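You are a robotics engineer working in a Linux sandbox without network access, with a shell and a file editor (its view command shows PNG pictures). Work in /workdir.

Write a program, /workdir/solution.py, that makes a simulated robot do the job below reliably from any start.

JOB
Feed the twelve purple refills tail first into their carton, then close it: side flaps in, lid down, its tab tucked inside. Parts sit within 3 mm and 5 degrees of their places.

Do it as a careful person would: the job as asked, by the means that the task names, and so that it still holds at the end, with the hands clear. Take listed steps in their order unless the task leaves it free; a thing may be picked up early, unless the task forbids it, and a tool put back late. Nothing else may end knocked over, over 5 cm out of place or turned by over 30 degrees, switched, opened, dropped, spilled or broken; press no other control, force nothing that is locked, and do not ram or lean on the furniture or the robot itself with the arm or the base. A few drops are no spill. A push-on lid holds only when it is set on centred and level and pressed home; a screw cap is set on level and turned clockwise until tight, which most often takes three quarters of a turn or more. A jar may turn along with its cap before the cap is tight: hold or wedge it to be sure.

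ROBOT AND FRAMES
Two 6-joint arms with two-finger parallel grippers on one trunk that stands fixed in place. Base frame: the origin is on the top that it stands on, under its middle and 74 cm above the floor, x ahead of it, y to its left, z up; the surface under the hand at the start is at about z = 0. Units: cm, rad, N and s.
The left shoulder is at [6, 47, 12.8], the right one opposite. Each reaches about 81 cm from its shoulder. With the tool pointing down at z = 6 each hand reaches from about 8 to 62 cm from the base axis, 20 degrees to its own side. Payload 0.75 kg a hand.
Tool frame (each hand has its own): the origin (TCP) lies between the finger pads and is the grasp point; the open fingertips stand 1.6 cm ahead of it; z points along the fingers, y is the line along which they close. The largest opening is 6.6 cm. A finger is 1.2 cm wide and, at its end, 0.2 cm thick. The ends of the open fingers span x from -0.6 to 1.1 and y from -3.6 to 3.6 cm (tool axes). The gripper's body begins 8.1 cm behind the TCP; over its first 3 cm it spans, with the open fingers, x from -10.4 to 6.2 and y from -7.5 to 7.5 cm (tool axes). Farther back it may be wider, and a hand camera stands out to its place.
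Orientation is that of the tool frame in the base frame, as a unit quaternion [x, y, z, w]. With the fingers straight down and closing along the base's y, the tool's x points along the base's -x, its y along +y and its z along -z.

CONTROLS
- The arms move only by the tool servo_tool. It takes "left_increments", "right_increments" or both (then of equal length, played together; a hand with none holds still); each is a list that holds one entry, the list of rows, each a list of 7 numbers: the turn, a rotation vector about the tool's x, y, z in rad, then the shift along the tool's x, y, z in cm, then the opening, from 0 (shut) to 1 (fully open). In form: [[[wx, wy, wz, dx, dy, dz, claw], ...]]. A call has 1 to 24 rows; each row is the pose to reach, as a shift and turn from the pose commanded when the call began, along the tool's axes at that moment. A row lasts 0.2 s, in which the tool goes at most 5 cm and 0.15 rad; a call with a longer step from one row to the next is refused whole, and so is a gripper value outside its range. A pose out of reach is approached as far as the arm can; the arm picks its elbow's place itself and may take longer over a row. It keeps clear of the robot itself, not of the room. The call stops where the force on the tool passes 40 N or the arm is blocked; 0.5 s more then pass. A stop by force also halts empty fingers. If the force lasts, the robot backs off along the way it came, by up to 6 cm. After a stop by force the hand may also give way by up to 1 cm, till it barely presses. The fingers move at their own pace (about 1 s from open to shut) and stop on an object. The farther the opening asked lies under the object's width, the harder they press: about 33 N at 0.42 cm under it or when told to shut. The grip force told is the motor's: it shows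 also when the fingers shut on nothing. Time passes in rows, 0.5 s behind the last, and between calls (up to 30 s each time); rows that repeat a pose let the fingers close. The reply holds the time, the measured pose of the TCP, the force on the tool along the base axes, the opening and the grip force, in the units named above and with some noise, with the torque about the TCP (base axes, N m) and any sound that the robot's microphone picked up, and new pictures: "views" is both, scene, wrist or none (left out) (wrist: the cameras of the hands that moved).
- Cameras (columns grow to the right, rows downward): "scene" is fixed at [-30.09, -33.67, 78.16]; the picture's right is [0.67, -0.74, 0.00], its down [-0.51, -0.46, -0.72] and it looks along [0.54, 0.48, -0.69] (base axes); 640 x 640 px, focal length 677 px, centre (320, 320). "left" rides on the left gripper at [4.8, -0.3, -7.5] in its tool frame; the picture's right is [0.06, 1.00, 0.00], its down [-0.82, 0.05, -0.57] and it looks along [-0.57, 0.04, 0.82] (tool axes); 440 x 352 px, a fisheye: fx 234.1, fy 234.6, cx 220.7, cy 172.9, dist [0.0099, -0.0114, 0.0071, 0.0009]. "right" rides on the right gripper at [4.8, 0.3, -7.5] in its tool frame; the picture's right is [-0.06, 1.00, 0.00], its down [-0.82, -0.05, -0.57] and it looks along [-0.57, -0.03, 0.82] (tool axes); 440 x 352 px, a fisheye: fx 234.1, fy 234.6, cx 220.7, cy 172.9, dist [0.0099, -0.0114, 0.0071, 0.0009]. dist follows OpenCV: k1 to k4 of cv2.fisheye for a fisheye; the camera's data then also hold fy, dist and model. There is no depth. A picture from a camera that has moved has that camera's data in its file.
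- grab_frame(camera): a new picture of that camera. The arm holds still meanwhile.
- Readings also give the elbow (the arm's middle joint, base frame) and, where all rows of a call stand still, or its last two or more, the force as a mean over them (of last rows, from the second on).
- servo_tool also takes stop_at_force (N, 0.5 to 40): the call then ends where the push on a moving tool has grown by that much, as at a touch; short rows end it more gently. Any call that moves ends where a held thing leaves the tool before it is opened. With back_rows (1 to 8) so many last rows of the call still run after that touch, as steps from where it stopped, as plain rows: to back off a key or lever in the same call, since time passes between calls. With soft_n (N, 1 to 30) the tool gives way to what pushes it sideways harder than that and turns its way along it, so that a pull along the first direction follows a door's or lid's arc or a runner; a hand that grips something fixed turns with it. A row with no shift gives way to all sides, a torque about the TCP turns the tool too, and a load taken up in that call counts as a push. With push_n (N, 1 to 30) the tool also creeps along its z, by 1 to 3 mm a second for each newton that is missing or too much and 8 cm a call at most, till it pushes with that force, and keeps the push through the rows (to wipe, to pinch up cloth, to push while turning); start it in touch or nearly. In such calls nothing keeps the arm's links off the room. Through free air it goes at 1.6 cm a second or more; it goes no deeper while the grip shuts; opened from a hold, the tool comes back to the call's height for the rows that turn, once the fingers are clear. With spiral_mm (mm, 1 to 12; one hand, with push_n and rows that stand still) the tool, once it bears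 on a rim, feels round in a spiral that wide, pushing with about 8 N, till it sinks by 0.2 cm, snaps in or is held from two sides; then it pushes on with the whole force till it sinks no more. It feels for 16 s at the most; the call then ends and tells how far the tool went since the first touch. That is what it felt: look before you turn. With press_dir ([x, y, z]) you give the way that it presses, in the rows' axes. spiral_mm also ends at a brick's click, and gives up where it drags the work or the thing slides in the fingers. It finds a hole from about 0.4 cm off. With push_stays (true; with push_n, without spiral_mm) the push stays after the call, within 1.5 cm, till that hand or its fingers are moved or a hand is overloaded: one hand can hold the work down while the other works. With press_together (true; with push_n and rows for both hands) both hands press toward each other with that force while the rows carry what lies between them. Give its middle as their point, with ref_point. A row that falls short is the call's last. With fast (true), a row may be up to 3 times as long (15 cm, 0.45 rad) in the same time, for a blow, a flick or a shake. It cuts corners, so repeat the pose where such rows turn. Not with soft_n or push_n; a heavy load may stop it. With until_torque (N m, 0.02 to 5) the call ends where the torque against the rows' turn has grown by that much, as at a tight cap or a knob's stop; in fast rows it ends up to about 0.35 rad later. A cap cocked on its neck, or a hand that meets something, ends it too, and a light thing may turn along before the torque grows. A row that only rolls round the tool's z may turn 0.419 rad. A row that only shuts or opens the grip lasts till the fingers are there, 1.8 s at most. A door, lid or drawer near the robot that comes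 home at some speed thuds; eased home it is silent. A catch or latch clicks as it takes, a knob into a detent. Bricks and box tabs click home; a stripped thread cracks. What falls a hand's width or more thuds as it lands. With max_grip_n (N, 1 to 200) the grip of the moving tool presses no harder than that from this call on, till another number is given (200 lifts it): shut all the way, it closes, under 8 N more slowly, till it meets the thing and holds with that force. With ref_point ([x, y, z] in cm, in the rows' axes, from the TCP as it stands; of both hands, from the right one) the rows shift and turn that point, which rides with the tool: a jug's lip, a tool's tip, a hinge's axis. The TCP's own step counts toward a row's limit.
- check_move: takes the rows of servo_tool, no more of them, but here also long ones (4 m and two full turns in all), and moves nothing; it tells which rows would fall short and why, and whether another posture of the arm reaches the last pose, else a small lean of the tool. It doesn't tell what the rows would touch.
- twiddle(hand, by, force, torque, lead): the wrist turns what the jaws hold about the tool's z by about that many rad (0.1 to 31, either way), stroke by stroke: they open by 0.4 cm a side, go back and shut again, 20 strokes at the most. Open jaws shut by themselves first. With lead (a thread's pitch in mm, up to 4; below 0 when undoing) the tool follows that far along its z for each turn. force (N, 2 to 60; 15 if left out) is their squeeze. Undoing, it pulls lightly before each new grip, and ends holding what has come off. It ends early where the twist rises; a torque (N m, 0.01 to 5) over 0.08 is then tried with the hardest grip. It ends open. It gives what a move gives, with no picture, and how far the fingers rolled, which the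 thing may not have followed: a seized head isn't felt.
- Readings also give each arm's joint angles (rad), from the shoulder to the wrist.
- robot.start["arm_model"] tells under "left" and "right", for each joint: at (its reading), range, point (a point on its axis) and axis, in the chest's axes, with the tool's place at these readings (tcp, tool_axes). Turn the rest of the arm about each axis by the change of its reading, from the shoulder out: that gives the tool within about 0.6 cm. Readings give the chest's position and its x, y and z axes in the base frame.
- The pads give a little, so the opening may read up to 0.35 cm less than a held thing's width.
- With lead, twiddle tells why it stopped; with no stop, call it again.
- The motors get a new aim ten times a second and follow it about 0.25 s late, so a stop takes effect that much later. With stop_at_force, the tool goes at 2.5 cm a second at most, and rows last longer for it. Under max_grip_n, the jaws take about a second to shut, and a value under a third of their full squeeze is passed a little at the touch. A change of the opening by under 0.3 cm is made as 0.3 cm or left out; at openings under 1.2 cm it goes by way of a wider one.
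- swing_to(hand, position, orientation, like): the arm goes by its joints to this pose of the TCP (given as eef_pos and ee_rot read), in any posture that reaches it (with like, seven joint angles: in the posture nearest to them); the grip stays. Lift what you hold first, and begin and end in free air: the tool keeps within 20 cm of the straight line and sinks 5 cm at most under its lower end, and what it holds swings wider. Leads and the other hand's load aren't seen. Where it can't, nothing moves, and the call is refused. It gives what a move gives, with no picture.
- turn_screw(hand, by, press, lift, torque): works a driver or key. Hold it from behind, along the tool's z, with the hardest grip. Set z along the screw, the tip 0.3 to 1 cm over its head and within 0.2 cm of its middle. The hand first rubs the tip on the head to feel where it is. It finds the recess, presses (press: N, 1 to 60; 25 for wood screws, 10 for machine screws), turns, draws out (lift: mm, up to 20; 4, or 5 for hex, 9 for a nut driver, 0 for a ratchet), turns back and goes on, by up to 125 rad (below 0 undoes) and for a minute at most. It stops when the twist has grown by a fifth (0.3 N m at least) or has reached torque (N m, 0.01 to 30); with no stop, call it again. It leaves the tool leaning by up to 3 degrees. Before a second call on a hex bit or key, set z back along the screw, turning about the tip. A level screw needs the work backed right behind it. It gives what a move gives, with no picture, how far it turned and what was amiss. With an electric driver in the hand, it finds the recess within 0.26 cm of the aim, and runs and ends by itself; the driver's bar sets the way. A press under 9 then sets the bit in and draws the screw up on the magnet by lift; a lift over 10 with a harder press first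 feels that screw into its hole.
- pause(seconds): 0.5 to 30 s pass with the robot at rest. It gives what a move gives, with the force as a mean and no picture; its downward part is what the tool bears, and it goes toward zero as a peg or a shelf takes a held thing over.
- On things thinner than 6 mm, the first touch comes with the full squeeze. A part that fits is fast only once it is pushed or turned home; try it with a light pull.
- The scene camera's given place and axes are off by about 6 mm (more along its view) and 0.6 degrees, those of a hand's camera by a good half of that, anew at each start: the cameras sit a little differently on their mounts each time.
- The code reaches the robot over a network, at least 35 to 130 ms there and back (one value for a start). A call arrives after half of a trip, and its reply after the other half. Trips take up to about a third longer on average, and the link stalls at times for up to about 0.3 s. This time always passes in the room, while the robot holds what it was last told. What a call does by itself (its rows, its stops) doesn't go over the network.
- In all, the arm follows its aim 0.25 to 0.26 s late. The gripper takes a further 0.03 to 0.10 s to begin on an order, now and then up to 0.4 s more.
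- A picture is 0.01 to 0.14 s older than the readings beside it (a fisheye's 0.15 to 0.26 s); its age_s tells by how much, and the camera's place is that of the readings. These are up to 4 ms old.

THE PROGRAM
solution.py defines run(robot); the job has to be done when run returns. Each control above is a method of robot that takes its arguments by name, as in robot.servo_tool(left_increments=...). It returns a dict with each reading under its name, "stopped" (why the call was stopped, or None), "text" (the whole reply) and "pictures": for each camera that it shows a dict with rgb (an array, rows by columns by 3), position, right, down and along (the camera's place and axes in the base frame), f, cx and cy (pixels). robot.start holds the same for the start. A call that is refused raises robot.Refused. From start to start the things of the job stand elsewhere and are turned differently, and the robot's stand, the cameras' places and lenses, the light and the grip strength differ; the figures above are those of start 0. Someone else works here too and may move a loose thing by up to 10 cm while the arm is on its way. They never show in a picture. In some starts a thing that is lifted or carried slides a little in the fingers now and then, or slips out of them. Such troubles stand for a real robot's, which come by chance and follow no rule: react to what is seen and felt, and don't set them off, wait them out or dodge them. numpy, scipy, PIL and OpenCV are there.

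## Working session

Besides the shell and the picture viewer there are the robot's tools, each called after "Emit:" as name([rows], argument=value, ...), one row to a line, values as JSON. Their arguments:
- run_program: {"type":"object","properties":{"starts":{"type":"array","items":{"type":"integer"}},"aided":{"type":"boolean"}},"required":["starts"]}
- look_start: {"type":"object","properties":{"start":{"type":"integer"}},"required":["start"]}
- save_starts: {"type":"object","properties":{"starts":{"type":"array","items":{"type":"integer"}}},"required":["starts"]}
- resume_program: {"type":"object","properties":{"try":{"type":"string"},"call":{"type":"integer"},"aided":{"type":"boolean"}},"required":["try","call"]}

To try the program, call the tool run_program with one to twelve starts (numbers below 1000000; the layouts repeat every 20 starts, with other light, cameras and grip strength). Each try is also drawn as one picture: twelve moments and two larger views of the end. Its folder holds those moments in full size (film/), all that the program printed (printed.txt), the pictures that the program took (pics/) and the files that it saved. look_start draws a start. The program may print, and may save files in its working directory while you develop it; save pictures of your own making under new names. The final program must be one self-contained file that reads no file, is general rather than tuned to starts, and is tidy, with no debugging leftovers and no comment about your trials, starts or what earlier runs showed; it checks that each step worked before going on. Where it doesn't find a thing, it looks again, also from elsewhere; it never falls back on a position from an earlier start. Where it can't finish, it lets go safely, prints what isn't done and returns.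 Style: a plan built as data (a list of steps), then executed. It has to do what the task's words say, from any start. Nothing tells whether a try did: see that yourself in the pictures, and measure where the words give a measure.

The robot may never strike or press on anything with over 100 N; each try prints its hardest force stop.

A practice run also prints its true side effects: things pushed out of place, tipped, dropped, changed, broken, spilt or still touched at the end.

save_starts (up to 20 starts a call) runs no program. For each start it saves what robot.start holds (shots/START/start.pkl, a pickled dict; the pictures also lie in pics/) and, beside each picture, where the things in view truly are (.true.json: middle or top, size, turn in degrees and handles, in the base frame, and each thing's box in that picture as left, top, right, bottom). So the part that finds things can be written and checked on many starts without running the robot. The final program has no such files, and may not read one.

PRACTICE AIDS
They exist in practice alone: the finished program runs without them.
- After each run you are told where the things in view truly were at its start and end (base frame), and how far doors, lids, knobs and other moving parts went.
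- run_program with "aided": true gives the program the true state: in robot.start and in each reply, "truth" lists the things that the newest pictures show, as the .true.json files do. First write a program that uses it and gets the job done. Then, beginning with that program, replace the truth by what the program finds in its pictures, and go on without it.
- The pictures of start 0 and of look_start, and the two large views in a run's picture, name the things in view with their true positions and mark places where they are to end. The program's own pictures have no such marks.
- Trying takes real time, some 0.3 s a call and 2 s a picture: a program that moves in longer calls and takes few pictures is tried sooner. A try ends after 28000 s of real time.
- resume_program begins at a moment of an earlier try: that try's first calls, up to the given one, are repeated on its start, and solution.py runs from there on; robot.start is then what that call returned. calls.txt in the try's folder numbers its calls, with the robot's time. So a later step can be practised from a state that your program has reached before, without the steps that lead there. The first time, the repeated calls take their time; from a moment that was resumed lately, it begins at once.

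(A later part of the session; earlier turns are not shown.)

```bash
cd /workdir && cat src/d_job.py
```

```text
# ---------------------------------------------------------------- getting ready

STEEP, FLAT = 40, 68       # degrees by which the fingers lean from straight down


def steep(arm, x, y, z):
    """A pose with y counted toward the arm's own side."""
    return np.array([x, y * arm.side, z], float), arm.tilted(STEEP)


def park(arm):
    arm.move(steep(arm, 0, 25, 29), opening=OPENING)


def find_work(cell, attempt):
    if cell.survey() is None:
        for arm in cell.arms.values():
            arm.move((np.array([30 - 6 * attempt, arm.side * (26 + 6 * attempt), 36]), arm.pose()[1]))
        raise Trouble("the board is not in view")


def take_posture(cell, attempt):
    """Brings each hand over its own racks, in the posture in which it works."""
    for arm in cell.arms.values():
        p, R = arm.pose()
        arm.move((np.array([8, arm.side * max(22, abs(p[1])), 33]), R))
    for arm in cell.arms.values():
        view = steep(arm, 0, 20 - 3 * attempt, 30 + attempt)
        arm.swing(view)
        arm.calibrate()
        arm.locate()
        arm.settle(view, 0.3)
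        arm.look()
    for arm in cell.arms.values():
        park(arm)


def learn_offsets(cell, attempt, hand):
    """Looks at the board from where the hand will let a refill go, and from where it will hold one up."""
    arm = cell.arms[hand]
    arm.move(steep(arm, 0, 10, 29), steep(arm, -1, -1, 27))
    arm.look()
    arm.move(steep(arm, -1, -1, 38.5))
    arm.look()
    park(arm)


# ---------------------------------------------------------------- the refills

GRASP = 18.0               # the height at which a refill is taken from its rack
CARRY = 22.8               # the height at which a refill's tail travels
LEAN = 2.1                 # degrees by which a refill is set down leaning toward the hinge


class Load:
    """A refill that hangs by its head in an arm's fingers: its tail and its axis in the tool frame."""

    def __init__(self, arm, slot):
        self.arm, self.slot = arm, slot
        p, R = arm.pose()
        self.tail = R.T @ (np.array([*slot, SLOT_FOOT]) - p) * [1, 0, 1]
        self.up = unit(R[2] * [1, 0, 1])

    def where(self):
        p, R = self.arm.pose()
        return p + R @ self.tail, R @ self.up

    def pose(self, tail, lean=0.0):
        R = turn([0, np.radians(lean), 0]) @ axes([0, 0, 1], [0, 1, 0]) @ axes(self.up, self.arm.tilted(STEEP)[1]).T
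        return np.asarray(tail, float) - R @ self.tail, R

    def bring(self, goal, within, tries, speed, lean=0.0):
        for _ in range(tries):
            tail, up = self.where()
            if (abs(tail - goal) < within).all() and abs(up[:2] - [np.radians(lean), 0]).max() < 0.011:
                break
            self.arm.move(self.pose(goal, lean), speed=speed)

    def inspect(self, view):
        """Checks in a scene picture that the refill is there and hangs as it was taken."""
        tail, up = self.where()
        angle = swing_of(view, tail + LENGTH * up, up)
        if angle is None and self.arm.width() < 0.08:
            raise Dropped("the fingers hold no refill")
        if angle is not None and abs(angle) > np.radians(3.5):
            swung = turn(self.arm.pose()[1][0] * [0, angle, 0])
            self.tail, self.up = swung @ self.tail, swung @ self.up
            raise Trouble("the refill has swung in the fingers")


def pick(arm):
    """Draws the outermost refill on the arm's side out of its rack."""
    slot = next((slot for slot in arm.cell.slots if slot[1] * arm.side > 0), None)
    if slot is None:
        raise Trouble("no refill is left in the racks on this side")
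    x, y = slot[0], abs(slot[1])
    over, head = steep(arm, x, y + 0.6, 22.3), steep(arm, x, y + 0.6, GRASP)
    arm.move(steep(arm, x, y, 26), over, opening=2.6)
    arm.cell.survey()
    arm.look()
    arm.settle(over, 0.3, 1)
    arm.move(head, speed=1.2)
    arm.settle(head, 0.15, 2)
    arm.look()
    arm.grip(0, 5)
    arm.load = Load(arm, slot)
    arm.cell.slots.remove(slot)
    p, R = arm.pose()
    arm.move((p + [0, 0, 6], R), speed=1.2)


def enter(load, x, y):
    """Carries the refill over the flap, and dips its tail into the mouth at x and y."""
    arm = load.arm
    here = load.where()[0]
    arm.move(load.pose([*here[:2], CARRY]))
    arm.move(load.pose([x, np.clip(here[1], -7, 7), CARRY]), load.pose([x, y, CARRY]))
    arm.move(load.pose([x, y, RIM + 1.4]), speed=1)
    view = arm.cell.survey()
    arm.look()
    load.inspect(view)
    load.bring([x, y, RIM + 0.8], [0.15, 0.2, 0.6], 6, 1)
    arm.move(load.pose([x, y, RIM - 1.8]), speed=0.5)
    if load.where()[0][2] > RIM - 1.1:
        arm.move(load.pose(load.where()[0] - [0, 0, 0.8]), speed=0.5)
    if load.where()[0][2] > RIM - 1.0:
        raise Trouble("the refill's tail has caught at the mouth")


def lower(load, x, y, height):
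    """Slides the refill down in front of the others, and sets its tail over x and y."""
    arm = load.arm
    mouth, low, out = load.where()[0][0], max(x - 0.4, -2.1), np.sign(y)
    middle = mouth + (low - mouth) * (0.5 if low < mouth else 0.3)
    arm.move(load.pose([mouth, 0.9 * out, 17]), load.pose([middle, 1.05 * out, 14], 0.5),
             load.pose([low, 1.1 * out, 8], 1.3), load.pose([low, 1.1 * out, height + 0.9], LEAN), speed=0.8)
    arm.locate()
    load.bring([max(x - 0.25, -2.1), 1.1 * out, height], [0.25, 0.2, 0.3], 3, 0.4, LEAN)
    if load.where()[0][2] > height + 1:
        raise Trouble("the refill does not slide down")
    arm.creep(load.tail, [x, y])


def let_go(arm, tight):
    """Opens a little and draws off. A refill that a tight place holds up is taken again and pushed down."""
    arm.load = None
    arm.grip(0.8)
    p, R = arm.pose()
    if tight:
        arm.grip(0)
        arm.move((p - [0, 0, 0.9], R), speed=0.5)
        arm.grip(0.8)
    arm.move((p + [0, 0, 2.5], R), speed=1)
    arm.move(steep(arm, 0.3, 0, 26), opening=5.3)
    arm.locate()
    arm.move(steep(arm, 0, 12, 27))


def feed(cell, attempt, hand, mouth, place, height):
    """One refill from its rack to its place, which is in the row across from the hand."""
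    arm = cell.arms[hand]
    for other in cell.arms.values():
        if other is not arm and abs(other.pose()[0][1]) < 22:
            park(other)
    try:
        if arm.load is None:
            pick(arm)
        enter(arm.load, max(mouth - 0.3 * attempt, -1.8), -0.6 * arm.side)
    except Dropped:
        cell.slots.insert(0, arm.load.slot)
        arm.load = None
        raise
    with suppress(Dropped):        # from here on, it can only fall into the carton
        lower(arm.load, place, -1.22 * arm.side, height)
    let_go(arm, tight=place < -1.9)


# ---------------------------------------------------------------- the closure

PINCH = 4.45               # the opening that stands the tab upright under the lid


def fingertip(arm, R, x, y, height, opening):
    """The pose that has the front finger's lowest corner at x and y, and that high over the rim."""
    across = R[:, 1] * np.sign(R[0, 1])
    return np.array([x, y * arm.side, RIM + height]) + across * opening / 2 - R @ TIP, R


def flat(arm, x, y, height, opening=0.0, twist=10):
    """Fingers that come from the side, twisted so that the back one is the higher."""
    return fingertip(arm, arm.tilted(FLAT) @ turn([0, 0, np.radians(twist) * arm.side]), x, y, height, opening)


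def astride(arm, x, height, opening, roll):
    """Fingers astride the lid, rolled so that the back one reaches down to the carton's wall."""
    return fingertip(arm, arm.tilted(STEEP, -roll), x, 0, height, opening)


def stand_by(arm):
    arm.move((np.array([0, 14 * arm.side, 27]), arm.tilted(FLAT)), opening=OPENING)


def view_from_above(arm):
    arm.move(steep(arm, 0, -1, 27), opening=OPENING)
    return arm.look()


def fold_flap(cell, attempt, hand, x, opening, twist):
    """Sweeps the flap on the hand's side inward with the front finger, which stays on it."""
    arm = cell.arms[hand]
    stand_by(arm)
    cell.survey()
    arm.look()
    arm.move(flat(arm, -3, 6, 2, OPENING, twist))
    arm.locate()
    outside, under, bent, down = (flat(arm, x, y, height, opening, twist)
                                  for y, height in ((5.2, 0.55), (3.6, 0.6), (2.3, 1.3), (1.4, 0.55)))
    arm.move(outside, opening=opening)
    arm.locate()
    arm.settle(outside)
    arm.move(under, bent, speed=0.5)
    arm.move(down, speed=0.5)
    arm.locate()
    arm.settle(down)
    if np.linalg.norm(arm.pose()[0] - down[0]) > 0.7:
        raise Trouble("the finger has not got onto the flap")


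def meet_lid(arm):
    """Comes from behind the half-shut lid and leans on it."""
    arm.move(flat(arm, 1.9, 4, 3.4), opening=0)
    arm.move(flat(arm, 1.7, 1.2, 3.3))
    arm.settle(flat(arm, 1.7, 1.2, 3.3))
    arm.glide(flat(arm, 0.1, 1.2, 2.3), pressing=True)


def lid_under(arm):
    """The angle, in degrees, of a lid that leans against the arm's fingertips."""
    p, R = arm.pose()
    x, _, z = p + R @ TIP
    return np.degrees(np.arctan2(z - RIM - 0.33, 2.65 - x))


def press_lid(arm, depth):
    """Presses until the lid lies flat, and takes the hand away."""
    for extra in (0, 0.5, 1):
        arm.glide(flat(arm, -1.2, 1.2, depth - extra), pressing=True)
        if lid_under(arm) < 1.8:
            break
    arm.glide(flat(arm, -1.2, 1.2, 3), pressing=True)
    stand_by(arm)


def lower_lid(cell, attempt):
    """The left hand's back finger draws the lid over the flaps; the right hand then presses it flat."""
    left, right = cell.arms.values()
    for x, opening, twist in ((-0.6, 4.0, 20), (-0.7, 3.0, 24), (-0.9, 2.1, 24)):
        left.glide(flat(left, x, 1.4, 0.55, opening, twist), opening)
    right.move(flat(right, -0.9, 2.8, 0.9), speed=0.5)
    right.move(flat(right, -0.9, 5, 1.5), speed=1)
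    meet_lid(right)
    left.move(flat(left, -0.9, 3, 0.8, 2.8, 24), opening=2.8, speed=0.5)
    left.move(flat(left, -1.2, 5.5, 1.2, 2.8, 24), speed=1)
    right.glide(flat(right, -0.7, 1.2, 1.4), pressing=True)
    press_lid(right, 0.1)
    left.move(steep(left, 0, 7, 27))
    camera = view_from_above(left)
    if lid_angle(camera) > 62 or flap_shows(camera, 1) or flap_shows(camera, -1):
        raise Trouble("the lid does not lie over both flaps")


def hold_lid(arm, height):
    """Holds the lid ajar under the fingertips."""
    arm.move(flat(arm, -3, 6, 3.4, OPENING), opening=OPENING)
    arm.locate()
    meet_lid(arm)
    arm.glide(flat(arm, -0.8, 1.2, height), pressing=True)
    arm.locate()
    arm.settle(flat(arm, -0.8, 1.2, height))


def pinch_tab(arm, holder, overlap):
    """Squeezes gently from the tab's edge to the back wall, while the holder lets the crease rise.

    The front finger reaches down past a straight tab's edge by overlap, so that its pad takes it.
    """
    above = astride(arm, -3.65, 3.8, OPENING, 15)
    arm.move((above[0] + [0, 4 * arm.side, 0.6], above[1]))
    arm.locate()
    arm.move(above)
    arm.locate()
    arm.settle(above)
    lid = np.radians(lid_under(holder))
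    height = np.clip(LID * np.sin(lid) + TAB * np.sin(lid - 0.21) - overlap, 0.5, 1.3)
    beside = astride(arm, -3.55, height, OPENING, 15)
    arm.move(beside, speed=0.8)
    arm.locate()
    arm.settle(beside)
    arm.glide(astride(arm, -2.85, height - 0.15, 5.4, 15), 5.4, pressing=True, max_grip_n=5)
    arm.glide(astride(arm, -2.3, 0.6, PINCH, 13), PINCH, pressing=True)
    for _ in range(4):
        if arm.width() > PINCH + 0.3 and lid_under(holder) < 28:
            p, R = holder.pose()
            holder.move((p + [0, 0, 0.3], R), speed=0.3)
            arm.grip(PINCH, 6)
    if arm.width() > PINCH + 0.3:
        raise Trouble("the tab does not fold")
    arm.glide(astride(arm, -2.1, 0.35, PINCH, 11), PINCH, max_grip_n=1.5)


def sink_tab(arm, pincher):
    """Lowers the lid until the pinched tab has entered behind the front wall; the pinch then lets go."""
    if lid_under(arm) > 31:
        raise Trouble("the lid stands too high to be pressed")
    arm.glide(flat(arm, -1.0, 1.2, 0.3))
    if lid_under(arm) > 14:
        pincher.grip(PINCH + 0.32)
        arm.glide(flat(arm, -1.0, 1.2, 0), pressing=True)
    if lid_under(arm) > 16:
        raise Trouble("the lid does not go down")
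    pincher.glide(astride(pincher, -2.5, 1.5, 5.4, 12), 5.4, pressing=True)
    pincher.move(steep(pincher, 0, 4, 26), opening=OPENING, max_grip_n=200)


def tuck_tab(cell, attempt):
    """The right hand holds the lid ajar, the left pinches the tab under, and the right presses both home."""
    left, right = cell.arms.values()
    height, overlap = (1.4, 0.5) if attempt % 4 == 0 else (1.5, 0.9)     # a tab that was bent before hangs lower
    tucked = attempt > 0 and lid_angle(view_from_above(left)) < 10
    left.move(steep(left, 0, 12, 28), opening=OPENING)
    cell.survey()
    hold_lid(right, height)
    if not tucked:
        pinch_tab(left, right, overlap)
        sink_tab(right, left)
    press_lid(right, -0.3)
    cell.call("pause", seconds=2)
    if lid_angle(view_from_above(left)) > 4:
        raise Trouble("the lid does not stay down, so its tab is not home")


def clear_hands(cell, attempt):
    for arm in cell.arms.values():
        park(arm)


# ---------------------------------------------------------------- the plan

Step = namedtuple("Step", "words action arguments tries")

# The carton fills from the hinge forward, the two rows taking turns to go first.
# Each refill: the hand, the x at which it enters, the x of its tail, and the height it is let go at.
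REFILLS = [(("left", "right", "right", "left")[n % 4], min(-0.2, 0.22 - 0.17 * n),
            min(1.0, 1.15 - 0.59 * (n // 2) - 0.2 * (n % 2)), 5.6 if n < 4 else 5.1) for n in range(12)]

PLAN = [
    Step("find the board", find_work, (), 4),
    Step("bring the hands over the racks", take_posture, (), 3),
    Step("sight the carton with the left hand", learn_offsets, ("left",), 3),
    Step("sight the carton with the right hand", learn_offsets, ("right",), 3),
    *(Step(f"feed refill {n + 1}", feed, refill, 5) for n, refill in enumerate(REFILLS)),
    Step("fold in the right flap", fold_flap, ("right", -0.9, 0.0, 10), 3),
    Step("fold in the left flap", fold_flap, ("left", -0.6, OPENING, 16), 3),
    Step("bring the lid down", lower_lid, (), 1),
    Step("tuck in the tab", tuck_tab, (), 8),
    Step("clear the hands", clear_hands, (), 2),
]


def withdraw(arm):
    """Lifts the hand straight up, clear of the work; an empty hand first loosens its fingers."""
    p, R = arm.pose()
    if arm.load is None:
        arm.grip(min(OPENING, arm.width() + 1), max_grip_n=200)
        lifted = p + [0, 0, max(0.0, 27 - p[2])]
        arm.move((lifted, R), (lifted + [0, 5 * arm.side * (abs(p[1]) < 10), 0], R), speed=1)
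    else:
        arm.move((p + [0, 0, max(0.0, CARRY - arm.load.where()[0][2])], R), speed=1)


def put_back(arm):
    """Stands the refill in hand in its rack again. The fingers open only once its tail is in the slot."""
    load = arm.load
    here, (x, y) = load.where()[0], load.slot
    arm.move(*(load.pose([*spot, CARRY]) for spot in ((-1, here[1]), (-1, 7 * arm.side), (x, y))))
    for dx, dy in ((0, 0), (0, 0.3), (0, -0.3), (0.2, 0), (-0.2, 0), (0, 0.6), (0, -0.6)):
        arm.move(load.pose([x + dx, y + dy, RACK + 3]), speed=1.2)
        arm.locate()
        load.bring([x + dx, y + dy, RACK + 0.7], [0.1, 0.12, 0.4], 6, 0.6)
        arm.move(load.pose([x + dx, y + dy, RACK - 1.5]), speed=0.4)
        if load.where()[0][2] < RACK - 0.8:
            arm.move(load.pose([x, y, SLOT_FOOT + 0.5]), speed=0.5)
            arm.load = None
            break
    withdraw(arm)


def carry_out(cell, step):
    """Tries a step until it has worked; False where it never does."""
    for attempt in range(step.tries):
        try:
            step.action(cell, attempt, *step.arguments)
            return True
        except (Trouble, cell.robot.Refused) as trouble:
            print(f"{step.words}: {trouble}")
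        for arm in reversed(cell.arms.values()):
            if arm.name in step.arguments or not step.arguments:
                with suppress(Trouble, cell.robot.Refused):
                    withdraw(arm)
    return False


def run(robot):
    cell = Cell(robot)
    for number, step in enumerate(PLAN):
        if not carry_out(cell, step):
            for arm in cell.arms.values():
                with suppress(Trouble, robot.Refused):
                    withdraw(arm)
                    if arm.load is not None:
                        put_back(arm)
            print("Not done:", "; ".join(left.words for left in PLAN[number:]))
            return
    print("Done: twelve refills are in the carton, and it is closed.")
```

Emit:
run_program(starts=[5002,5023,5045,5067,5088,5109,5130,5153,5174,5196])

```text
start 5002: the program ran to its end; ended at 660 s after 492 calls; force stops 0; side effects: none; picture: runs/118_start5002/film.png
truly, at the start (base frame, cm): purple ink refill middle [14.8, 14.0, 10.3], turned -180.0 degrees; purple ink refill middle [22.8, 14.0, 10.3], turned -180.0 degrees; purple ink refill middle [14.8, 18.5, 10.3], turned -180.0 degrees; purple ink refill middle [22.8, 18.5, 10.3], turned -180.0 degrees; purple ink refill middle [14.8, 23.0, 10.3], turned -180.0 degrees; purple ink refill middle [22.8, 23.0, 10.3], turned -180.0 degrees; purple ink refill middle [14.8, -13.0, 10.3], turned -180.0 degrees; purple ink refill middle [22.8, -13.0, 10.3], turned -180.0 degrees; purple ink refill middle [14.8, -17.5, 10.3], turned -180.0 degrees; purple ink refill middle [22.8, -17.5, 10.3], turned -180.0 degrees; purple ink refill middle [14.8, -22.0, 10.3], turned -180.0 degrees; purple ink refill middle [22.8, -22.0, 10.3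], turned -180.0 degrees; purple ink carton tuck tab middle [23.4, 0.5, 24.1], turned to 12.0 degrees (shut 100.0, open 0.0); purple ink carton right flap middle [19.0, -2.7, 21.0], turned to 118.0 degrees (shut 0.0, open 140.0); purple ink carton lid middle [22.0, 0.5, 21.7], turned to 122.0 degrees (shut 0.0, open 150.0); purple ink carton left flap middle [18.9, 3.6, 21.1], turned to 112.0 degrees (shut 0.0, open 140.0)
truly, at the end (base frame, cm): purple ink carton right flap middle [18.9, -1.1, 20.2], turned to 1.4 degrees (shut 0.0, open 140.0); purple ink carton lid middle [18.9, 0.5, 20.3], turned to 0.0 degrees (shut 0.0, open 150.0); purple ink carton tuck tab middle [16.6, 0.5, 19.7], turned to 83.0 degrees (shut 100.0, open 0.0); purple ink refill carton middle [18.8, 0.5, 10.7], turned -90.0 degrees; refill carton leaflet middle [45.5, 10.9, 13.3], turned -95.0 degrees; refill packing board middle [18.8, 0.5, 3.5], turned -90.0 degrees; practice cloth middle [31.0, -53.8, 1.5], its own corners [[22.3, -47.1, 2.0], [20.3, -60.6, 0.2], [38.8, -59.4, 1.2], [40.8, -49.1, 0.1]], 31% lying open
truly, parts that move: purple ink carton tuck tab turns from 100 (shut) to 0 (open) degrees: 12 at the start, 12 to 98.8 on the way, 83 at the end; purple ink carton right flap turns from 0 (shut) to 140 (open) degrees: 118 at the start, 1.4 to 118.1 on the way, 1.4 at the end; purple ink carton lid turns from 0 (shut) to 150 (open) degrees: 122 at the start, -0 to 122.5 on the way, 0 at the end; purple ink carton left flap turns from 0 (shut) to 140 (open) degrees: 112 at the start, 1.4 to 112.1 on the way, 1.4 at the end
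Done: twelve refills are in the carton, and it is closed.

start 5023: the program ran to its end; ended at 712 s after 571 calls; force stops 0; side effects: none; picture: runs/118_start5023/film.png
truly, at the start (base frame, cm): purple ink refill middle [14.8, 14.0, 10.3], turned -180.0 degrees; purple ink refill middle [22.8, 14.0, 10.3], turned -180.0 degrees; purple ink refill middle [14.8, 18.5, 10.3], turned -180.0 degrees; purple ink refill middle [22.8, 18.5, 10.3], turned -180.0 degrees; purple ink refill middle [14.8, 23.0, 10.3], turned -180.0 degrees; purple ink refill middle [22.8, 23.0, 10.3], turned -180.0 degrees; purple ink refill middle [14.8, -13.0, 10.3], turned -180.0 degrees; purple ink refill middle [22.8, -13.0, 10.3], turned -180.0 degrees; purple ink refill middle [14.8, -17.5, 10.3], turned -180.0 degrees; purple ink refill middle [22.8, -17.5, 10.3], turned -180.0 degrees; purple ink refill middle [14.8, -22.0, 10.3], turned -180.0 degrees; purple ink refill middle [22.8, -22.0, 10.3], turned -180.0 degrees; purple ink carton tuck tab middle [23.4, 0.5, 24.1], turned to 12.0 degrees (shut 100.0, open 0.0); purple ink carton left flap middle [18.9, 3.6, 21.1], turned to 112.0 degrees (shut 0.0, open 140.0); purple ink carton right flap middle [19.0, -2.7, 21.0], turned to 118.0 degrees (shut 0.0, open 140.0); purple ink carton lid middle [22.0, 0.5, 21.7], turned to 122.0 degrees (shut 0.0, open 150.0)
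truly, at the end (base frame, cm): purple ink carton right flap middle [18.9, -1.1, 20.2], turned to 1.4 degrees (shut 0.0, open 140.0); purple ink carton lid middle [18.9, 0.6, 20.3], turned to 0.0 degrees (shut 0.0, open 150.0); purple ink carton tuck tab middle [16.7, 0.6, 19.7], turned to 85.3 degrees (shut 100.0, open 0.0); purple ink refill carton middle [18.8, 0.6, 10.7], turned -90.0 degrees; refill packing board middle [18.8, 0.5, 3.5], turned -90.0 degrees; refill carton leaflet middle [45.6, -6.7, 13.3], turned -87.0 degrees; practice cloth middle [31.0, -53.8, 1.5], its own corners [[22.3, -47.1, 2.0], [20.3, -60.6, 0.2], [38.8, -59.4, 1.2], [40.8, -49.1, 0.1]], 31% lying open
truly, parts that move: purple ink carton tuck tab turns from 100 (shut) to 0 (open) degrees: 12 at the start, 11 to 100 on the way, 85.3 at the end; purple ink carton left flap turns from 0 (shut) to 140 (open) degrees: 112 at the start, 1.3 to 112.1 on the way, 1.4 at the end; purple ink carton right flap turns from 0 (shut) to 140 (open) degrees: 118 at the start, 1.3 to 118.1 on the way, 1.4 at the end; purple ink carton lid turns from 0 (shut) to 150 (open) degrees: 122 at the start, -0.1 to 123.2 on the way, 0 at the end
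tuck in the tab: the lid does not stay down, so its tab is not home
Done: twelve refills are in the carton, and it is closed.

start 5045: the program ran to its end; ended at 715 s after 561 calls; force stops 0; side effects: none; picture: runs/118_start5045/film.png
truly, at the start (base frame, cm): purple ink refill middle [14.8, 14.0, 10.3], turned 180.0 degrees; purple ink refill middle [22.8, 14.0, 10.3], turned 180.0 degrees; purple ink refill middle [14.8, 18.5, 10.3], turned 180.0 degrees; purple ink refill middle [22.8, 18.5, 10.3], turned 180.0 degrees; purple ink refill middle [14.8, 23.0, 10.3], turned 180.0 degrees; purple ink refill middle [22.8, 23.0, 10.3], turned 180.0 degrees; purple ink refill middle [14.8, -13.0, 10.3], turned 180.0 degrees; purple ink refill middle [22.8, -13.0, 10.3], turned 180.0 degrees; purple ink refill middle [14.8, -17.5, 10.3], turned 180.0 degrees; purple ink refill middle [22.8, -17.5, 10.3], turned 180.0 degrees; purple ink refill middle [14.8, -22.0, 10.3], turned 180.0 degrees; purple ink refill middle [22.8, -22.0, 10.3], turned 180.0 degrees; purple ink carton tuck tab middle [23.4, 0.5, 24.1], turned to 12.0 degrees (shut 100.0, open 0.0); purple ink carton right flap middle [19.0, -2.7, 21.0], turned to 118.0 degrees (shut 0.0, open 140.0); purple ink carton left flap middle [19.0, 3.6, 21.1], turned to 112.0 degrees (shut 0.0, open 140.0); purple ink carton lid middle [22.0, 0.5, 21.7], turned to 122.0 degrees (shut 0.0, open 150.0)
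truly, at the end (base frame, cm): purple ink carton right flap middle [19.0, -1.1, 20.2], turned to 1.4 degrees (shut 0.0, open 140.0); purple ink carton lid middle [18.9, 0.6, 20.3], turned to 0.0 degrees (shut 0.0, open 150.0); purple ink carton tuck tab middle [16.8, 0.6, 19.7], turned to 94.3 degrees (shut 100.0, open 0.0); purple ink refill carton middle [18.8, 0.6, 10.7], turned -90.0 degrees; refill packing board middle [18.8, 0.5, 3.5], turned -90.0 degrees; refill carton leaflet middle [41.4, -0.8, 13.3], turned -94.0 degrees; practice cloth middle [31.0, -53.8, 1.5], its own corners [[22.3, -47.1, 2.0], [20.2, -60.6, 0.2], [38.8, -59.4, 1.2], [40.8, -49.1, 0.1]], 31% lying open
truly, parts that move: purple ink carton tuck tab turns from 100 (shut) to 0 (open) degrees: 12 at the start, -0 to 100 on the way, 94.3 at the end; purple ink carton right flap turns from 0 (shut) to 140 (open) degrees: 118 at the start, 1.3 to 118.1 on the way, 1.4 at the end; purple ink carton left flap turns from 0 (shut) to 140 (open) degrees: 112 at the start, 1.3 to 112.1 on the way, 1.4 at the end; purple ink carton lid turns from 0 (shut) to 150 (open) degrees: 122 at the start, -0.1 to 122.4 on the way, 0 at the end
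tuck in the tab: the lid does not stay down, so its tab is not home
Done: twelve refills are in the carton, and it is closed.

start 5067: the program ran to its end; ended at 640 s after 509 calls; force stops 0; side effects: none; picture: runs/118_start5067/film.png
truly, at the start (base frame, cm): purple ink refill middle [14.8, 9.0, 10.3], turned -180.0 degrees; purple ink refill middle [22.8, 9.0, 10.3], turned -180.0 degrees; purple ink refill middle [14.8, 13.5, 10.3], turned -180.0 degrees; purple ink refill middle [22.8, 13.5, 10.3], turned -180.0 degrees; purple ink refill middle [14.8, 18.0, 10.3], turned -180.0 degrees; purple ink refill middle [22.8, 18.0, 10.3], turned -180.0 degrees; purple ink refill middle [14.8, -18.0, 10.3], turned -180.0 degrees; purple ink refill middle [22.8, -18.0, 10.3], turned -180.0 degrees; purple ink refill middle [14.8, -22.5, 10.3], turned -180.0 degrees; purple ink refill middle [22.8, -22.5, 10.3], turned -180.0 degrees; purple ink refill middle [14.8, -27.0, 10.3], turned -180.0 degrees; purple ink refill middle [22.8, -27.0, 10.3], turned -180.0 degrees; purple ink carton tuck tab middle [23.4, -4.5, 24.1], turned to 12.0 degrees (shut 100.0, open 0.0); purple ink carton lid middle [22.1, -4.5, 21.7], turned to 122.0 degrees (shut 0.0, open 150.0); purple ink carton left flap middle [19.0, -1.4, 21.1], turned to 112.0 degrees (shut 0.0, open 140.0); purple ink carton right flap middle [19.0, -7.7, 21.0], turned to 118.0 degrees (shut 0.0, open 140.0)
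truly, at the end (base frame, cm): purple ink carton right flap middle [19.0, -6.1, 20.2], turned to 1.4 degrees (shut 0.0, open 140.0); purple ink carton lid middle [18.9, -4.4, 20.3], turned to 0.0 degrees (shut 0.0, open 150.0); purple ink carton tuck tab middle [16.7, -4.4, 19.7], turned to 83.0 degrees (shut 100.0, open 0.0); purple ink refill carton middle [18.8, -4.4, 10.7], turned -90.0 degrees; refill packing board middle [18.8, -4.5, 3.5], turned -90.0 degrees; refill carton leaflet middle [46.9, -1.4, 13.3], turned -94.0 degrees; practice cloth middle [31.0, -58.8, 1.5], its own corners [[22.3, -52.1, 2.0], [20.3, -65.6, 0.2], [38.8, -64.4, 1.2], [40.8, -54.1, 0.1]], 31% lying open
truly, parts that move: purple ink carton tuck tab turns from 100 (shut) to 0 (open) degrees: 12 at the start, 12 to 100 on the way, 83 at the end; purple ink carton lid turns from 0 (shut) to 150 (open) degrees: 122 at the start, -0 to 122 on the way, 0 at the end; purple ink carton left flap turns from 0 (shut) to 140 (open) degrees: 112 at the start, 1.3 to 113.1 on the way, 1.4 at the end; purple ink carton right flap turns from 0 (shut) to 140 (open) degrees: 118 at the start, 1.3 to 118.1 on the way, 1.4 at the end
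tuck in the tab: the lid stands too high to be pressed
Done: twelve refills are in the carton, and it is closed.

start 5088: the program ran to its end; ended at 656 s after 534 calls; force stops 0; side effects: none; picture: runs/118_start5088/film.png
truly, at the start (base frame, cm): purple ink refill middle [14.8, 14.0, 10.3], turned -180.0 degrees; purple ink refill middle [22.8, 14.0, 10.3], turned -180.0 degrees; purple ink refill middle [14.8, 18.5, 10.3], turned -180.0 degrees; purple ink refill middle [22.8, 18.5, 10.3], turned -180.0 degrees; purple ink refill middle [14.8, 23.0, 10.3], turned -180.0 degrees; purple ink refill middle [22.8, 23.0, 10.3], turned -180.0 degrees; purple ink refill middle [14.8, -13.0, 10.3], turned -180.0 degrees; purple ink refill middle [22.8, -13.0, 10.3], turned -180.0 degrees; purple ink refill middle [14.8, -17.5, 10.3], turned -180.0 degrees; purple ink refill middle [22.8, -17.5, 10.3], turned -180.0 degrees; purple ink refill middle [14.8, -22.0, 10.3], turned -180.0 degrees; purple ink refill middle [22.8, -22.0, 10.3], turned -180.0 degrees; purple ink carton tuck tab middle [23.4, 0.5, 24.1], turned to 12.0 degrees (shut 100.0, open 0.0); purple ink carton right flap middle [19.0, -2.7, 21.0], turned to 118.0 degrees (shut 0.0, open 140.0); purple ink carton left flap middle [18.9, 3.6, 21.1], turned to 112.0 degrees (shut 0.0, open 140.0); purple ink carton lid middle [22.0, 0.5, 21.7], turned to 122.0 degrees (shut 0.0, open 150.0)
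truly, at the end (base frame, cm): purple ink carton right flap middle [18.9, -1.1, 20.2], turned to 1.4 degrees (shut 0.0, open 140.0); purple ink carton lid middle [18.9, 0.5, 20.3], turned to 0.0 degrees (shut 0.0, open 150.0); purple ink carton tuck tab middle [16.7, 0.5, 19.7], turned to 90.5 degrees (shut 100.0, open 0.0); purple ink refill carton middle [18.8, 0.5, 10.7], turned -90.0 degrees; refill packing board middle [18.8, 0.5, 3.5], turned -90.0 degrees; refill carton leaflet middle [42.1, 4.3, 13.3], turned -83.0 degrees; practice cloth middle [31.0, -53.8, 1.5], its own corners [[22.3, -47.1, 2.0], [20.3, -60.6, 0.2], [38.8, -59.4, 1.2], [40.8, -49.1, 0.1]], 31% lying open
truly, parts that move: purple ink carton tuck tab turns from 100 (shut) to 0 (open) degrees: 12 at the start, -0 to 100.1 on the way, 90.5 at the end; purple ink carton right flap turns from 0 (shut) to 140 (open) degrees: 118 at the start, 1.3 to 140 on the way, 1.4 at the end; purple ink carton left flap turns from 0 (shut) to 140 (open) degrees: 112 at the start, 1.3 to 112 on the way, 1.4 at the end; purple ink carton lid turns from 0 (shut) to 150 (open) degrees: 122 at the start, -0 to 123.1 on the way, 0 at the end
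feed refill 12: the refill's tail has caught at the mouth
Done: twelve refills are in the carton, and it is closed.

start 5109: the program ran to its end; ended at 704 s after 533 calls; force stops 0; side effects: none; picture: runs/118_start5109/film.png
truly, at the start (base frame, cm): purple ink refill middle [14.8, 14.0, 10.3], turned -180.0 degrees; purple ink refill middle [22.8, 14.0, 10.3], turned -180.0 degrees; purple ink refill middle [14.8, 18.5, 10.3], turned -180.0 degrees; purple ink refill middle [22.8, 18.5, 10.3], turned -180.0 degrees; purple ink refill middle [14.8, 23.0, 10.3], turned -180.0 degrees; purple ink refill middle [22.8, 23.0, 10.3], turned -180.0 degrees; purple ink refill middle [14.8, -13.0, 10.3], turned -180.0 degrees; purple ink refill middle [22.8, -13.0, 10.3], turned -180.0 degrees; purple ink refill middle [14.8, -17.5, 10.3], turned -180.0 degrees; purple ink refill middle [22.8, -17.5, 10.3], turned -180.0 degrees; purple ink refill middle [14.8, -22.0, 10.3], turned -180.0 degrees; purple ink refill middle [22.8, -22.0, 10.3], turned -180.0 degrees; purple ink carton tuck tab middle [23.4, 0.5, 24.1], turned to 12.0 degrees (shut 100.0, open 0.0); purple ink carton right flap middle [19.0, -2.7, 21.0], turned to 118.0 degrees (shut 0.0, open 140.0); purple ink carton lid middle [22.0, 0.5, 21.7], turned to 122.0 degrees (shut 0.0, open 150.0); purple ink carton left flap middle [18.9, 3.6, 21.1], turned to 112.0 degrees (shut 0.0, open 140.0)
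truly, at the end (base frame, cm): purple ink carton right flap middle [18.9, -1.1, 20.2], turned to 1.4 degrees (shut 0.0, open 140.0); purple ink carton lid middle [18.9, 0.6, 20.3], turned to 0.0 degrees (shut 0.0, open 150.0); purple ink carton tuck tab middle [16.6, 0.6, 19.7], turned to 83.0 degrees (shut 100.0, open 0.0); purple ink refill carton middle [18.8, 0.6, 10.7], turned -90.0 degrees; refill packing board middle [18.8, 0.5, 3.5], turned -90.0 degrees; refill carton leaflet middle [48.3, -6.7, 13.3], turned -87.0 degrees; practice cloth middle [31.0, -53.8, 1.5], its own corners [[22.3, -47.1, 2.0], [20.3, -60.6, 0.2], [38.8, -59.4, 1.2], [40.8, -49.1, 0.1]], 31% lying open
truly, parts that move: purple ink carton tuck tab turns from 100 (shut) to 0 (open) degrees: 12 at the start, 12 to 100.1 on the way, 83 at the end; purple ink carton right flap turns from 0 (shut) to 140 (open) degrees: 118 at the start, 1.3 to 118.1 on the way, 1.4 at the end; purple ink carton lid turns from 0 (shut) to 150 (open) degrees: 122 at the start, -0 to 122.2 on the way, 0 at the end; purple ink carton left flap turns from 0 (shut) to 140 (open) degrees: 112 at the start, 1.3 to 112.1 on the way, 1.4 at the end
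tuck in the tab: the lid stands too high to be pressed
Done: twelve refills are in the carton, and it is closed.

start 5130: the program ran to its end; ended at 853 s after 645 calls; force stops 0; side effects: none; picture: runs/118_start5130/film.png
truly, at the start (base frame, cm): purple ink refill middle [14.8, 14.0, 10.3], turned 180.0 degrees; purple ink refill middle [22.8, 14.0, 10.3], turned 180.0 degrees; purple ink refill middle [14.8, 18.5, 10.3], turned 180.0 degrees; purple ink refill middle [22.8, 18.5, 10.3], turned 180.0 degrees; purple ink refill middle [14.8, 23.0, 10.3], turned 180.0 degrees; purple ink refill middle [22.8, 23.0, 10.3], turned 180.0 degrees; purple ink refill middle [14.8, -13.0, 10.3], turned 180.0 degrees; purple ink refill middle [22.8, -13.0, 10.3], turned 180.0 degrees; purple ink refill middle [14.8, -17.5, 10.3], turned 180.0 degrees; purple ink refill middle [22.8, -17.5, 10.3], turned 180.0 degrees; purple ink refill middle [14.8, -22.0, 10.3], turned 180.0 degrees; purple ink refill middle [22.8, -22.0, 10.3], turned 180.0 degrees; purple ink carton tuck tab middle [23.4, 0.5, 24.1], turned to 12.0 degrees (shut 100.0, open 0.0); purple ink carton right flap middle [19.0, -2.7, 21.0], turned to 118.0 degrees (shut 0.0, open 140.0); purple ink carton left flap middle [19.0, 3.6, 21.1], turned to 112.0 degrees (shut 0.0, open 140.0); purple ink carton lid middle [22.0, 0.5, 21.7], turned to 122.0 degrees (shut 0.0, open 150.0)
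truly, at the end (base frame, cm): purple ink carton right flap middle [18.9, -1.1, 20.2], turned to 1.4 degrees (shut 0.0, open 140.0); purple ink carton lid middle [18.9, 0.6, 20.3], turned to 0.0 degrees (shut 0.0, open 150.0); purple ink carton tuck tab middle [16.8, 0.6, 19.7], turned to 93.8 degrees (shut 100.0, open 0.0); purple ink refill carton middle [18.8, 0.6, 10.7], turned -90.0 degrees; refill packing board middle [18.8, 0.5, 3.5], turned -90.0 degrees; refill carton leaflet middle [44.8, -7.2, 13.3], turned -77.0 degrees; practice cloth middle [31.0, -53.8, 1.5], its own corners [[22.3, -47.1, 2.0], [20.2, -60.6, 0.2], [38.8, -59.4, 1.2], [40.8, -49.1, 0.1]], 31% lying open
truly, parts that move: purple ink carton tuck tab turns from 100 (shut) to 0 (open) degrees: 12 at the start, 12 to 100 on the way, 93.8 at the end; purple ink carton right flap turns from 0 (shut) to 140 (open) degrees: 118 at the start, 1.3 to 118.1 on the way, 1.4 at the end; purple ink carton left flap turns from 0 (shut) to 140 (open) degrees: 112 at the start, 1.3 to 112.1 on the way, 1.4 at the end; purple ink carton lid turns from 0 (shut) to 150 (open) degrees: 122 at the start, -0.1 to 122.8 on the way, 0 at the end
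tuck in the tab: the lid does not stay down, so its tab is not home
tuck in the tab: the lid does not stay down, so its tab is not home
tuck in the tab: the tab does not fold
Done: twelve refills are in the carton, and it is closed.

start 5153: the program ran to its end; ended at 634 s after 481 calls; force stops 0; side effects: none; picture: runs/118_start5153/film.png
truly, at the start (base frame, cm): purple ink refill middle [14.8, 9.0, 10.3], turned -180.0 degrees; purple ink refill middle [22.8, 9.0, 10.3], turned -180.0 degrees; purple ink refill middle [14.8, 13.5, 10.3], turned -180.0 degrees; purple ink refill middle [22.8, 13.5, 10.3], turned -180.0 degrees; purple ink refill middle [14.8, 18.0, 10.3], turned -180.0 degrees; purple ink refill middle [22.8, 18.0, 10.3], turned -180.0 degrees; purple ink refill middle [14.8, -18.0, 10.3], turned -180.0 degrees; purple ink refill middle [22.8, -18.0, 10.3], turned -180.0 degrees; purple ink refill middle [14.8, -22.5, 10.3], turned -180.0 degrees; purple ink refill middle [22.8, -22.5, 10.3], turned -180.0 degrees; purple ink refill middle [14.8, -27.0, 10.3], turned -180.0 degrees; purple ink refill middle [22.8, -27.0, 10.3], turned -180.0 degrees; purple ink carton tuck tab middle [23.4, -4.5, 24.1], turned to 12.0 degrees (shut 100.0, open 0.0); purple ink carton right flap middle [19.0, -7.7, 21.0], turned to 118.0 degrees (shut 0.0, open 140.0); purple ink carton lid middle [22.1, -4.5, 21.7], turned to 122.0 degrees (shut 0.0, open 150.0); purple ink carton left flap middle [19.0, -1.4, 21.1], turned to 112.0 degrees (shut 0.0, open 140.0)
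truly, at the end (base frame, cm): purple ink carton right flap middle [19.0, -6.1, 20.2], turned to 1.4 degrees (shut 0.0, open 140.0); purple ink carton lid middle [18.9, -4.5, 20.3], turned to 0.0 degrees (shut 0.0, open 150.0); purple ink carton tuck tab middle [16.7, -4.5, 19.7], turned to 83.0 degrees (shut 100.0, open 0.0); purple ink refill carton middle [18.8, -4.5, 10.7], turned -90.0 degrees; refill carton leaflet middle [41.5, 5.3, 13.3], turned -88.0 degrees; refill packing board middle [18.8, -4.5, 3.5], turned -90.0 degrees; practice cloth middle [31.0, -58.8, 1.5], its own corners [[22.3, -52.1, 2.0], [20.3, -65.6, 0.2], [38.8, -64.4, 1.2], [40.8, -54.1, 0.1]], 31% lying open
truly, parts that move: purple ink carton tuck tab turns from 100 (shut) to 0 (open) degrees: 12 at the start, 8.4 to 100 on the way, 83 at the end; purple ink carton right flap turns from 0 (shut) to 140 (open) degrees: 118 at the start, 1.4 to 118.1 on the way, 1.4 at the end; purple ink carton lid turns from 0 (shut) to 150 (open) degrees: 122 at the start, -0 to 122.8 on the way, 0 at the end; purple ink carton left flap turns from 0 (shut) to 140 (open) degrees: 112 at the start, 1.4 to 112 on the way, 1.4 at the end
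Done: twelve refills are in the carton, and it is closed.

start 5174: the program ran to its end; ended at 629 s after 490 calls; force stops 0; side effects: none; picture: runs/118_start5174/film.png
truly, at the start (base frame, cm): purple ink refill middle [14.8, 9.0, 10.3], turned 180.0 degrees; purple ink refill middle [22.8, 9.0, 10.3], turned 180.0 degrees; purple ink refill middle [14.8, 13.5, 10.3], turned 180.0 degrees; purple ink refill middle [22.8, 13.5, 10.3], turned 180.0 degrees; purple ink refill middle [14.8, 18.0, 10.3], turned 180.0 degrees; purple ink refill middle [22.8, 18.0, 10.3], turned 180.0 degrees; purple ink refill middle [14.8, -18.0, 10.3], turned 180.0 degrees; purple ink refill middle [22.8, -18.0, 10.3], turned 180.0 degrees; purple ink refill middle [14.8, -22.5, 10.3], turned 180.0 degrees; purple ink refill middle [22.8, -22.5, 10.3], turned 180.0 degrees; purple ink refill middle [14.8, -27.0, 10.3], turned 180.0 degrees; purple ink refill middle [22.8, -27.0, 10.3], turned 180.0 degrees; purple ink carton tuck tab middle [23.4, -4.5, 24.1], turned to 12.0 degrees (shut 100.0, open 0.0); purple ink carton right flap middle [19.0, -7.7, 21.0], turned to 118.0 degrees (shut 0.0, open 140.0); purple ink carton lid middle [22.0, -4.5, 21.7], turned to 122.0 degrees (shut 0.0, open 150.0); purple ink carton left flap middle [19.0, -1.4, 21.1], turned to 112.0 degrees (shut 0.0, open 140.0)
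truly, at the end (base frame, cm): purple ink carton right flap middle [19.0, -6.1, 20.2], turned to 1.4 degrees (shut 0.0, open 140.0); purple ink carton lid middle [18.9, -4.4, 20.3], turned to 0.0 degrees (shut 0.0, open 150.0); purple ink carton tuck tab middle [16.7, -4.4, 19.7], turned to 83.0 degrees (shut 100.0, open 0.0); purple ink refill carton middle [18.8, -4.4, 10.7], turned -90.0 degrees; refill carton leaflet middle [42.7, -15.2, 13.3], turned -99.0 degrees; refill packing board middle [18.8, -4.5, 3.5], turned -90.0 degrees; practice cloth middle [31.0, -58.8, 1.5], its own corners [[22.3, -52.1, 2.0], [20.2, -65.6, 0.2], [38.8, -64.4, 1.2], [40.8, -54.1, 0.1]], 31% lying open
truly, parts that move: purple ink carton tuck tab turns from 100 (shut) to 0 (open) degrees: 12 at the start, 7.6 to 100 on the way, 83 at the end; purple ink carton right flap turns from 0 (shut) to 140 (open) degrees: 118 at the start, 1.3 to 118.1 on the way, 1.4 at the end; purple ink carton lid turns from 0 (shut) to 150 (open) degrees: 122 at the start, -0 to 122.3 on the way, 0 at the end; purple ink carton left flap turns from 0 (shut) to 140 (open) degrees: 112 at the start, 1.3 to 119.8 on the way, 1.4 at the end
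Done: twelve refills are in the carton, and it is closed.

start 5196: the program ran to its end; ended at 669 s after 540 calls; force stops 0; side effects: none; picture: runs/118_start5196/film.png
truly, at the start (base frame, cm): purple ink refill middle [14.8, 19.0, 10.3], turned 180.0 degrees; purple ink refill middle [22.8, 19.0, 10.3], turned 180.0 degrees; purple ink refill middle [14.8, 23.5, 10.3], turned 180.0 degrees; purple ink refill middle [22.8, 23.5, 10.3], turned 180.0 degrees; purple ink refill middle [14.8, 28.0, 10.3], turned 180.0 degrees; purple ink refill middle [22.8, 28.0, 10.3], turned 180.0 degrees; purple ink refill middle [14.8, -8.0, 10.3], turned 180.0 degrees; purple ink refill middle [22.8, -8.0, 10.3], turned 180.0 degrees; purple ink refill middle [14.8, -12.5, 10.3], turned 180.0 degrees; purple ink refill middle [22.8, -12.5, 10.3], turned 180.0 degrees; purple ink refill middle [14.8, -17.0, 10.3], turned 180.0 degrees; purple ink refill middle [22.8, -17.0, 10.3], turned 180.0 degrees; purple ink carton tuck tab middle [23.4, 5.5, 24.1], turned to 12.0 degrees (shut 100.0, open 0.0); purple ink carton left flap middle [19.0, 8.6, 21.1], turned to 112.0 degrees (shut 0.0, open 140.0); purple ink carton lid middle [22.0, 5.5, 21.7], turned to 122.0 degrees (shut 0.0, open 150.0); purple ink carton right flap middle [19.0, 2.3, 21.0], turned to 118.0 degrees (shut 0.0, open 140.0)
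truly, at the end (base frame, cm): purple ink carton right flap middle [19.0, 3.9, 20.2], turned to 1.4 degrees (shut 0.0, open 140.0); purple ink carton lid middle [19.0, 5.6, 20.3], turned to 0.0 degrees (shut 0.0, open 150.0); purple ink carton tuck tab middle [16.7, 5.6, 19.7], turned to 83.0 degrees (shut 100.0, open 0.0); purple ink refill carton middle [18.9, 5.6, 10.7], turned -90.0 degrees; refill packing board middle [18.8, 5.5, 3.5], turned -90.0 degrees; refill carton leaflet middle [44.9, 9.9, 13.3], turned -89.0 degrees; practice cloth middle [31.0, -48.8, 1.5], its own corners [[22.3, -42.1, 2.0], [20.2, -55.6, 0.2], [38.8, -54.4, 1.2], [40.8, -44.1, 0.1]], 31% lying open
truly, parts that move: purple ink carton tuck tab turns from 100 (shut) to 0 (open) degrees: 12 at the start, 12 to 100.1 on the way, 83 at the end; purple ink carton left flap turns from 0 (shut) to 140 (open) degrees: 112 at the start, 1.4 to 112.1 on the way, 5.2 at the end; purple ink carton lid turns from 0 (shut) to 150 (open) degrees: 122 at the start, -0 to 122.6 on the way, 0 at the end; purple ink carton right flap turns from 0 (shut) to 140 (open) degrees: 118 at the start, 1.4 to 118.1 on the way, 1.4 at the end
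tuck in the tab: the lid stands too high to be pressed
Done: twelve refills are in the carton, and it is closed.
```

```bash
cd /workdir && cp solution.py final_v2.py && ls runs/118_start5002 | head -30 && ls start0/pics && cat src/a_geo.py
```

```text
calls.txt
film
film.png
pics
printed.txt
solution.py
000_left.json
000_left.png
000_right.json
000_right.png
000_scene.json
000_scene.png
"""Feeds twelve refills into their carton and closes it.

All poses are given in the frame of the work board: its origin is on the table under the carton,
x points to the lid's hinge, y along the racks, z up. Lengths are in cm.
"""
import copy
from collections import namedtuple
from contextlib import suppress

import cv2
import numpy as np
from scipy.linalg import block_diag
from scipy.ndimage import map_coordinates
from scipy.spatial.distance import cdist
from scipy.spatial.transform import Rotation

# ---------------------------------------------------------------- geometry


def unit(v):
    return np.asarray(v, float) / np.linalg.norm(v)


def turn(rotvec):
    return cv2.Rodrigues(np.asarray(rotvec, float))[0]


def turn_of(R):
    return Rotation.from_matrix(R).as_rotvec()


def axes(z, x):
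    z = unit(z)
    x = unit(np.asarray(x, float) - z * np.dot(x, z))
    return np.stack([x, np.cross(z, x), z], 1)


class Camera:
    """A pinhole or fisheye camera at position p with axes R (right, down, along)."""

    def __init__(self, picture):
        self.rgb = picture["rgb"]
        self.p = np.array(picture["position"], float)
        self.R = axes(picture["along"], picture["right"])
        self.f = np.array([picture["f"], picture.get("fy", picture["f"])], float)
        self.c = np.array([picture["cx"], picture["cy"]], float)
        self.k = np.array(picture["dist"], float) if picture.get("model") == "fisheye" else None

    def at(self, p, R):
        other = copy.copy(self)
        other.p, other.R = p, R
        return other

    def nudged(self, step):
        return self.at(self.p + step[:3], turn(step[3:]) @ self.R)

    def _bulge(self, angle):
        return np.polyval([*self.k[::-1], 1], angle * angle)

    def project(self, points):
        q = (np.asarray(points, float) - self.p) @ self.R
        if self.k is None:
            return q[..., :2] / q[..., 2:] * self.f + self.c
        r = np.linalg.norm(q[..., :2], axis=-1, keepdims=True) + 1e-12
        angle = np.arctan2(r, q[..., 2:])
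        return q[..., :2] / r * angle * self._bulge(angle) * self.f + self.c

    def rays(self, pixels):
        m = (np.asarray(pixels, float) - self.c) / self.f
        if self.k is None:
            d = np.concatenate([m, np.ones_like(m[..., :1])], -1)
        else:
            r = np.linalg.norm(m, axis=-1, keepdims=True) + 1e-12
            angle = r
            for _ in range(5):
                angle = r / self._bulge(angle)
            d = np.concatenate([m / r * np.sin(angle), np.cos(angle)], -1)
        return d @ self.R.T / np.linalg.norm(d, axis=-1, keepdims=True)

    def normals(self, points, tangents):
        """Pixels of points on edges, the edges' normals there, and their pixels per cm."""
        uv = self.project(points)
        t = (self.project(points + 0.02 * tangents) - uv) / 0.02
        scale = np.linalg.norm(t, axis=1) + 1e-9
        return uv, np.stack([-t[:, 1], t[:, 0]], 1) / scale[:, None], scale

    def slopes(self, points, normals):
        """How far points move along their normals in the picture as the camera is nudged."""
        uv = self.project(points)
        return np.stack([((self.nudged(e * 1e-4).project(points) - uv) * normals).sum(1) / 1e-4
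                         for e in np.eye(6)], 1)


def sample(image, uv):
    return map_coordinates(image, [uv[..., 1], uv[..., 0]], order=1, mode="nearest")


def blurred(image, sigma=0.7):
    return cv2.GaussianBlur(image.astype(np.float32), (0, 0), sigma)


def warmth(rgb):
    """Red less blue: high on wood, low on the mat."""
    image = blurred(rgb)
    return image[..., 0] - image[..., 2]


def steepest_rise(image, uv, normals, reach):
    """Offset along each normal of the steepest rise of the image, and its height."""
    s = np.arange(-reach - 1, reach + 1.01, 0.5)
    profile = sample(image, uv[:, None] + s[None, :, None] * normals[:, None])
    rise, s = profile[:, 4:] - profile[:, :-4], s[2:-2]
    j = np.clip((rise * (1 - 0.3 * (s / reach) ** 2)).argmax(1), 1, len(s) - 2)
    a, b, c = (rise[np.arange(len(j)), j + i] for i in (-1, 0, 1))
    return s[j] + 0.5 * np.clip(0.5 * (a - c) / np.minimum(a - 2 * b + c, -1e-6), -1, 1), b


def robust_step(slopes, offsets, scale, stiffness, strain):
    """The step that explains the offsets, outliers aside, against a prior already off by strain."""
    step = np.zeros(slopes.shape[1])
    for _ in range(8):
        w = 1 / (1 + ((offsets - slopes @ step) / scale) ** 2)
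        step = np.linalg.solve(slopes.T @ (slopes * w[:, None]) + stiffness,
                               slopes.T @ (w * offsets) - stiffness @ strain)
    return step, offsets - slopes @ step
```

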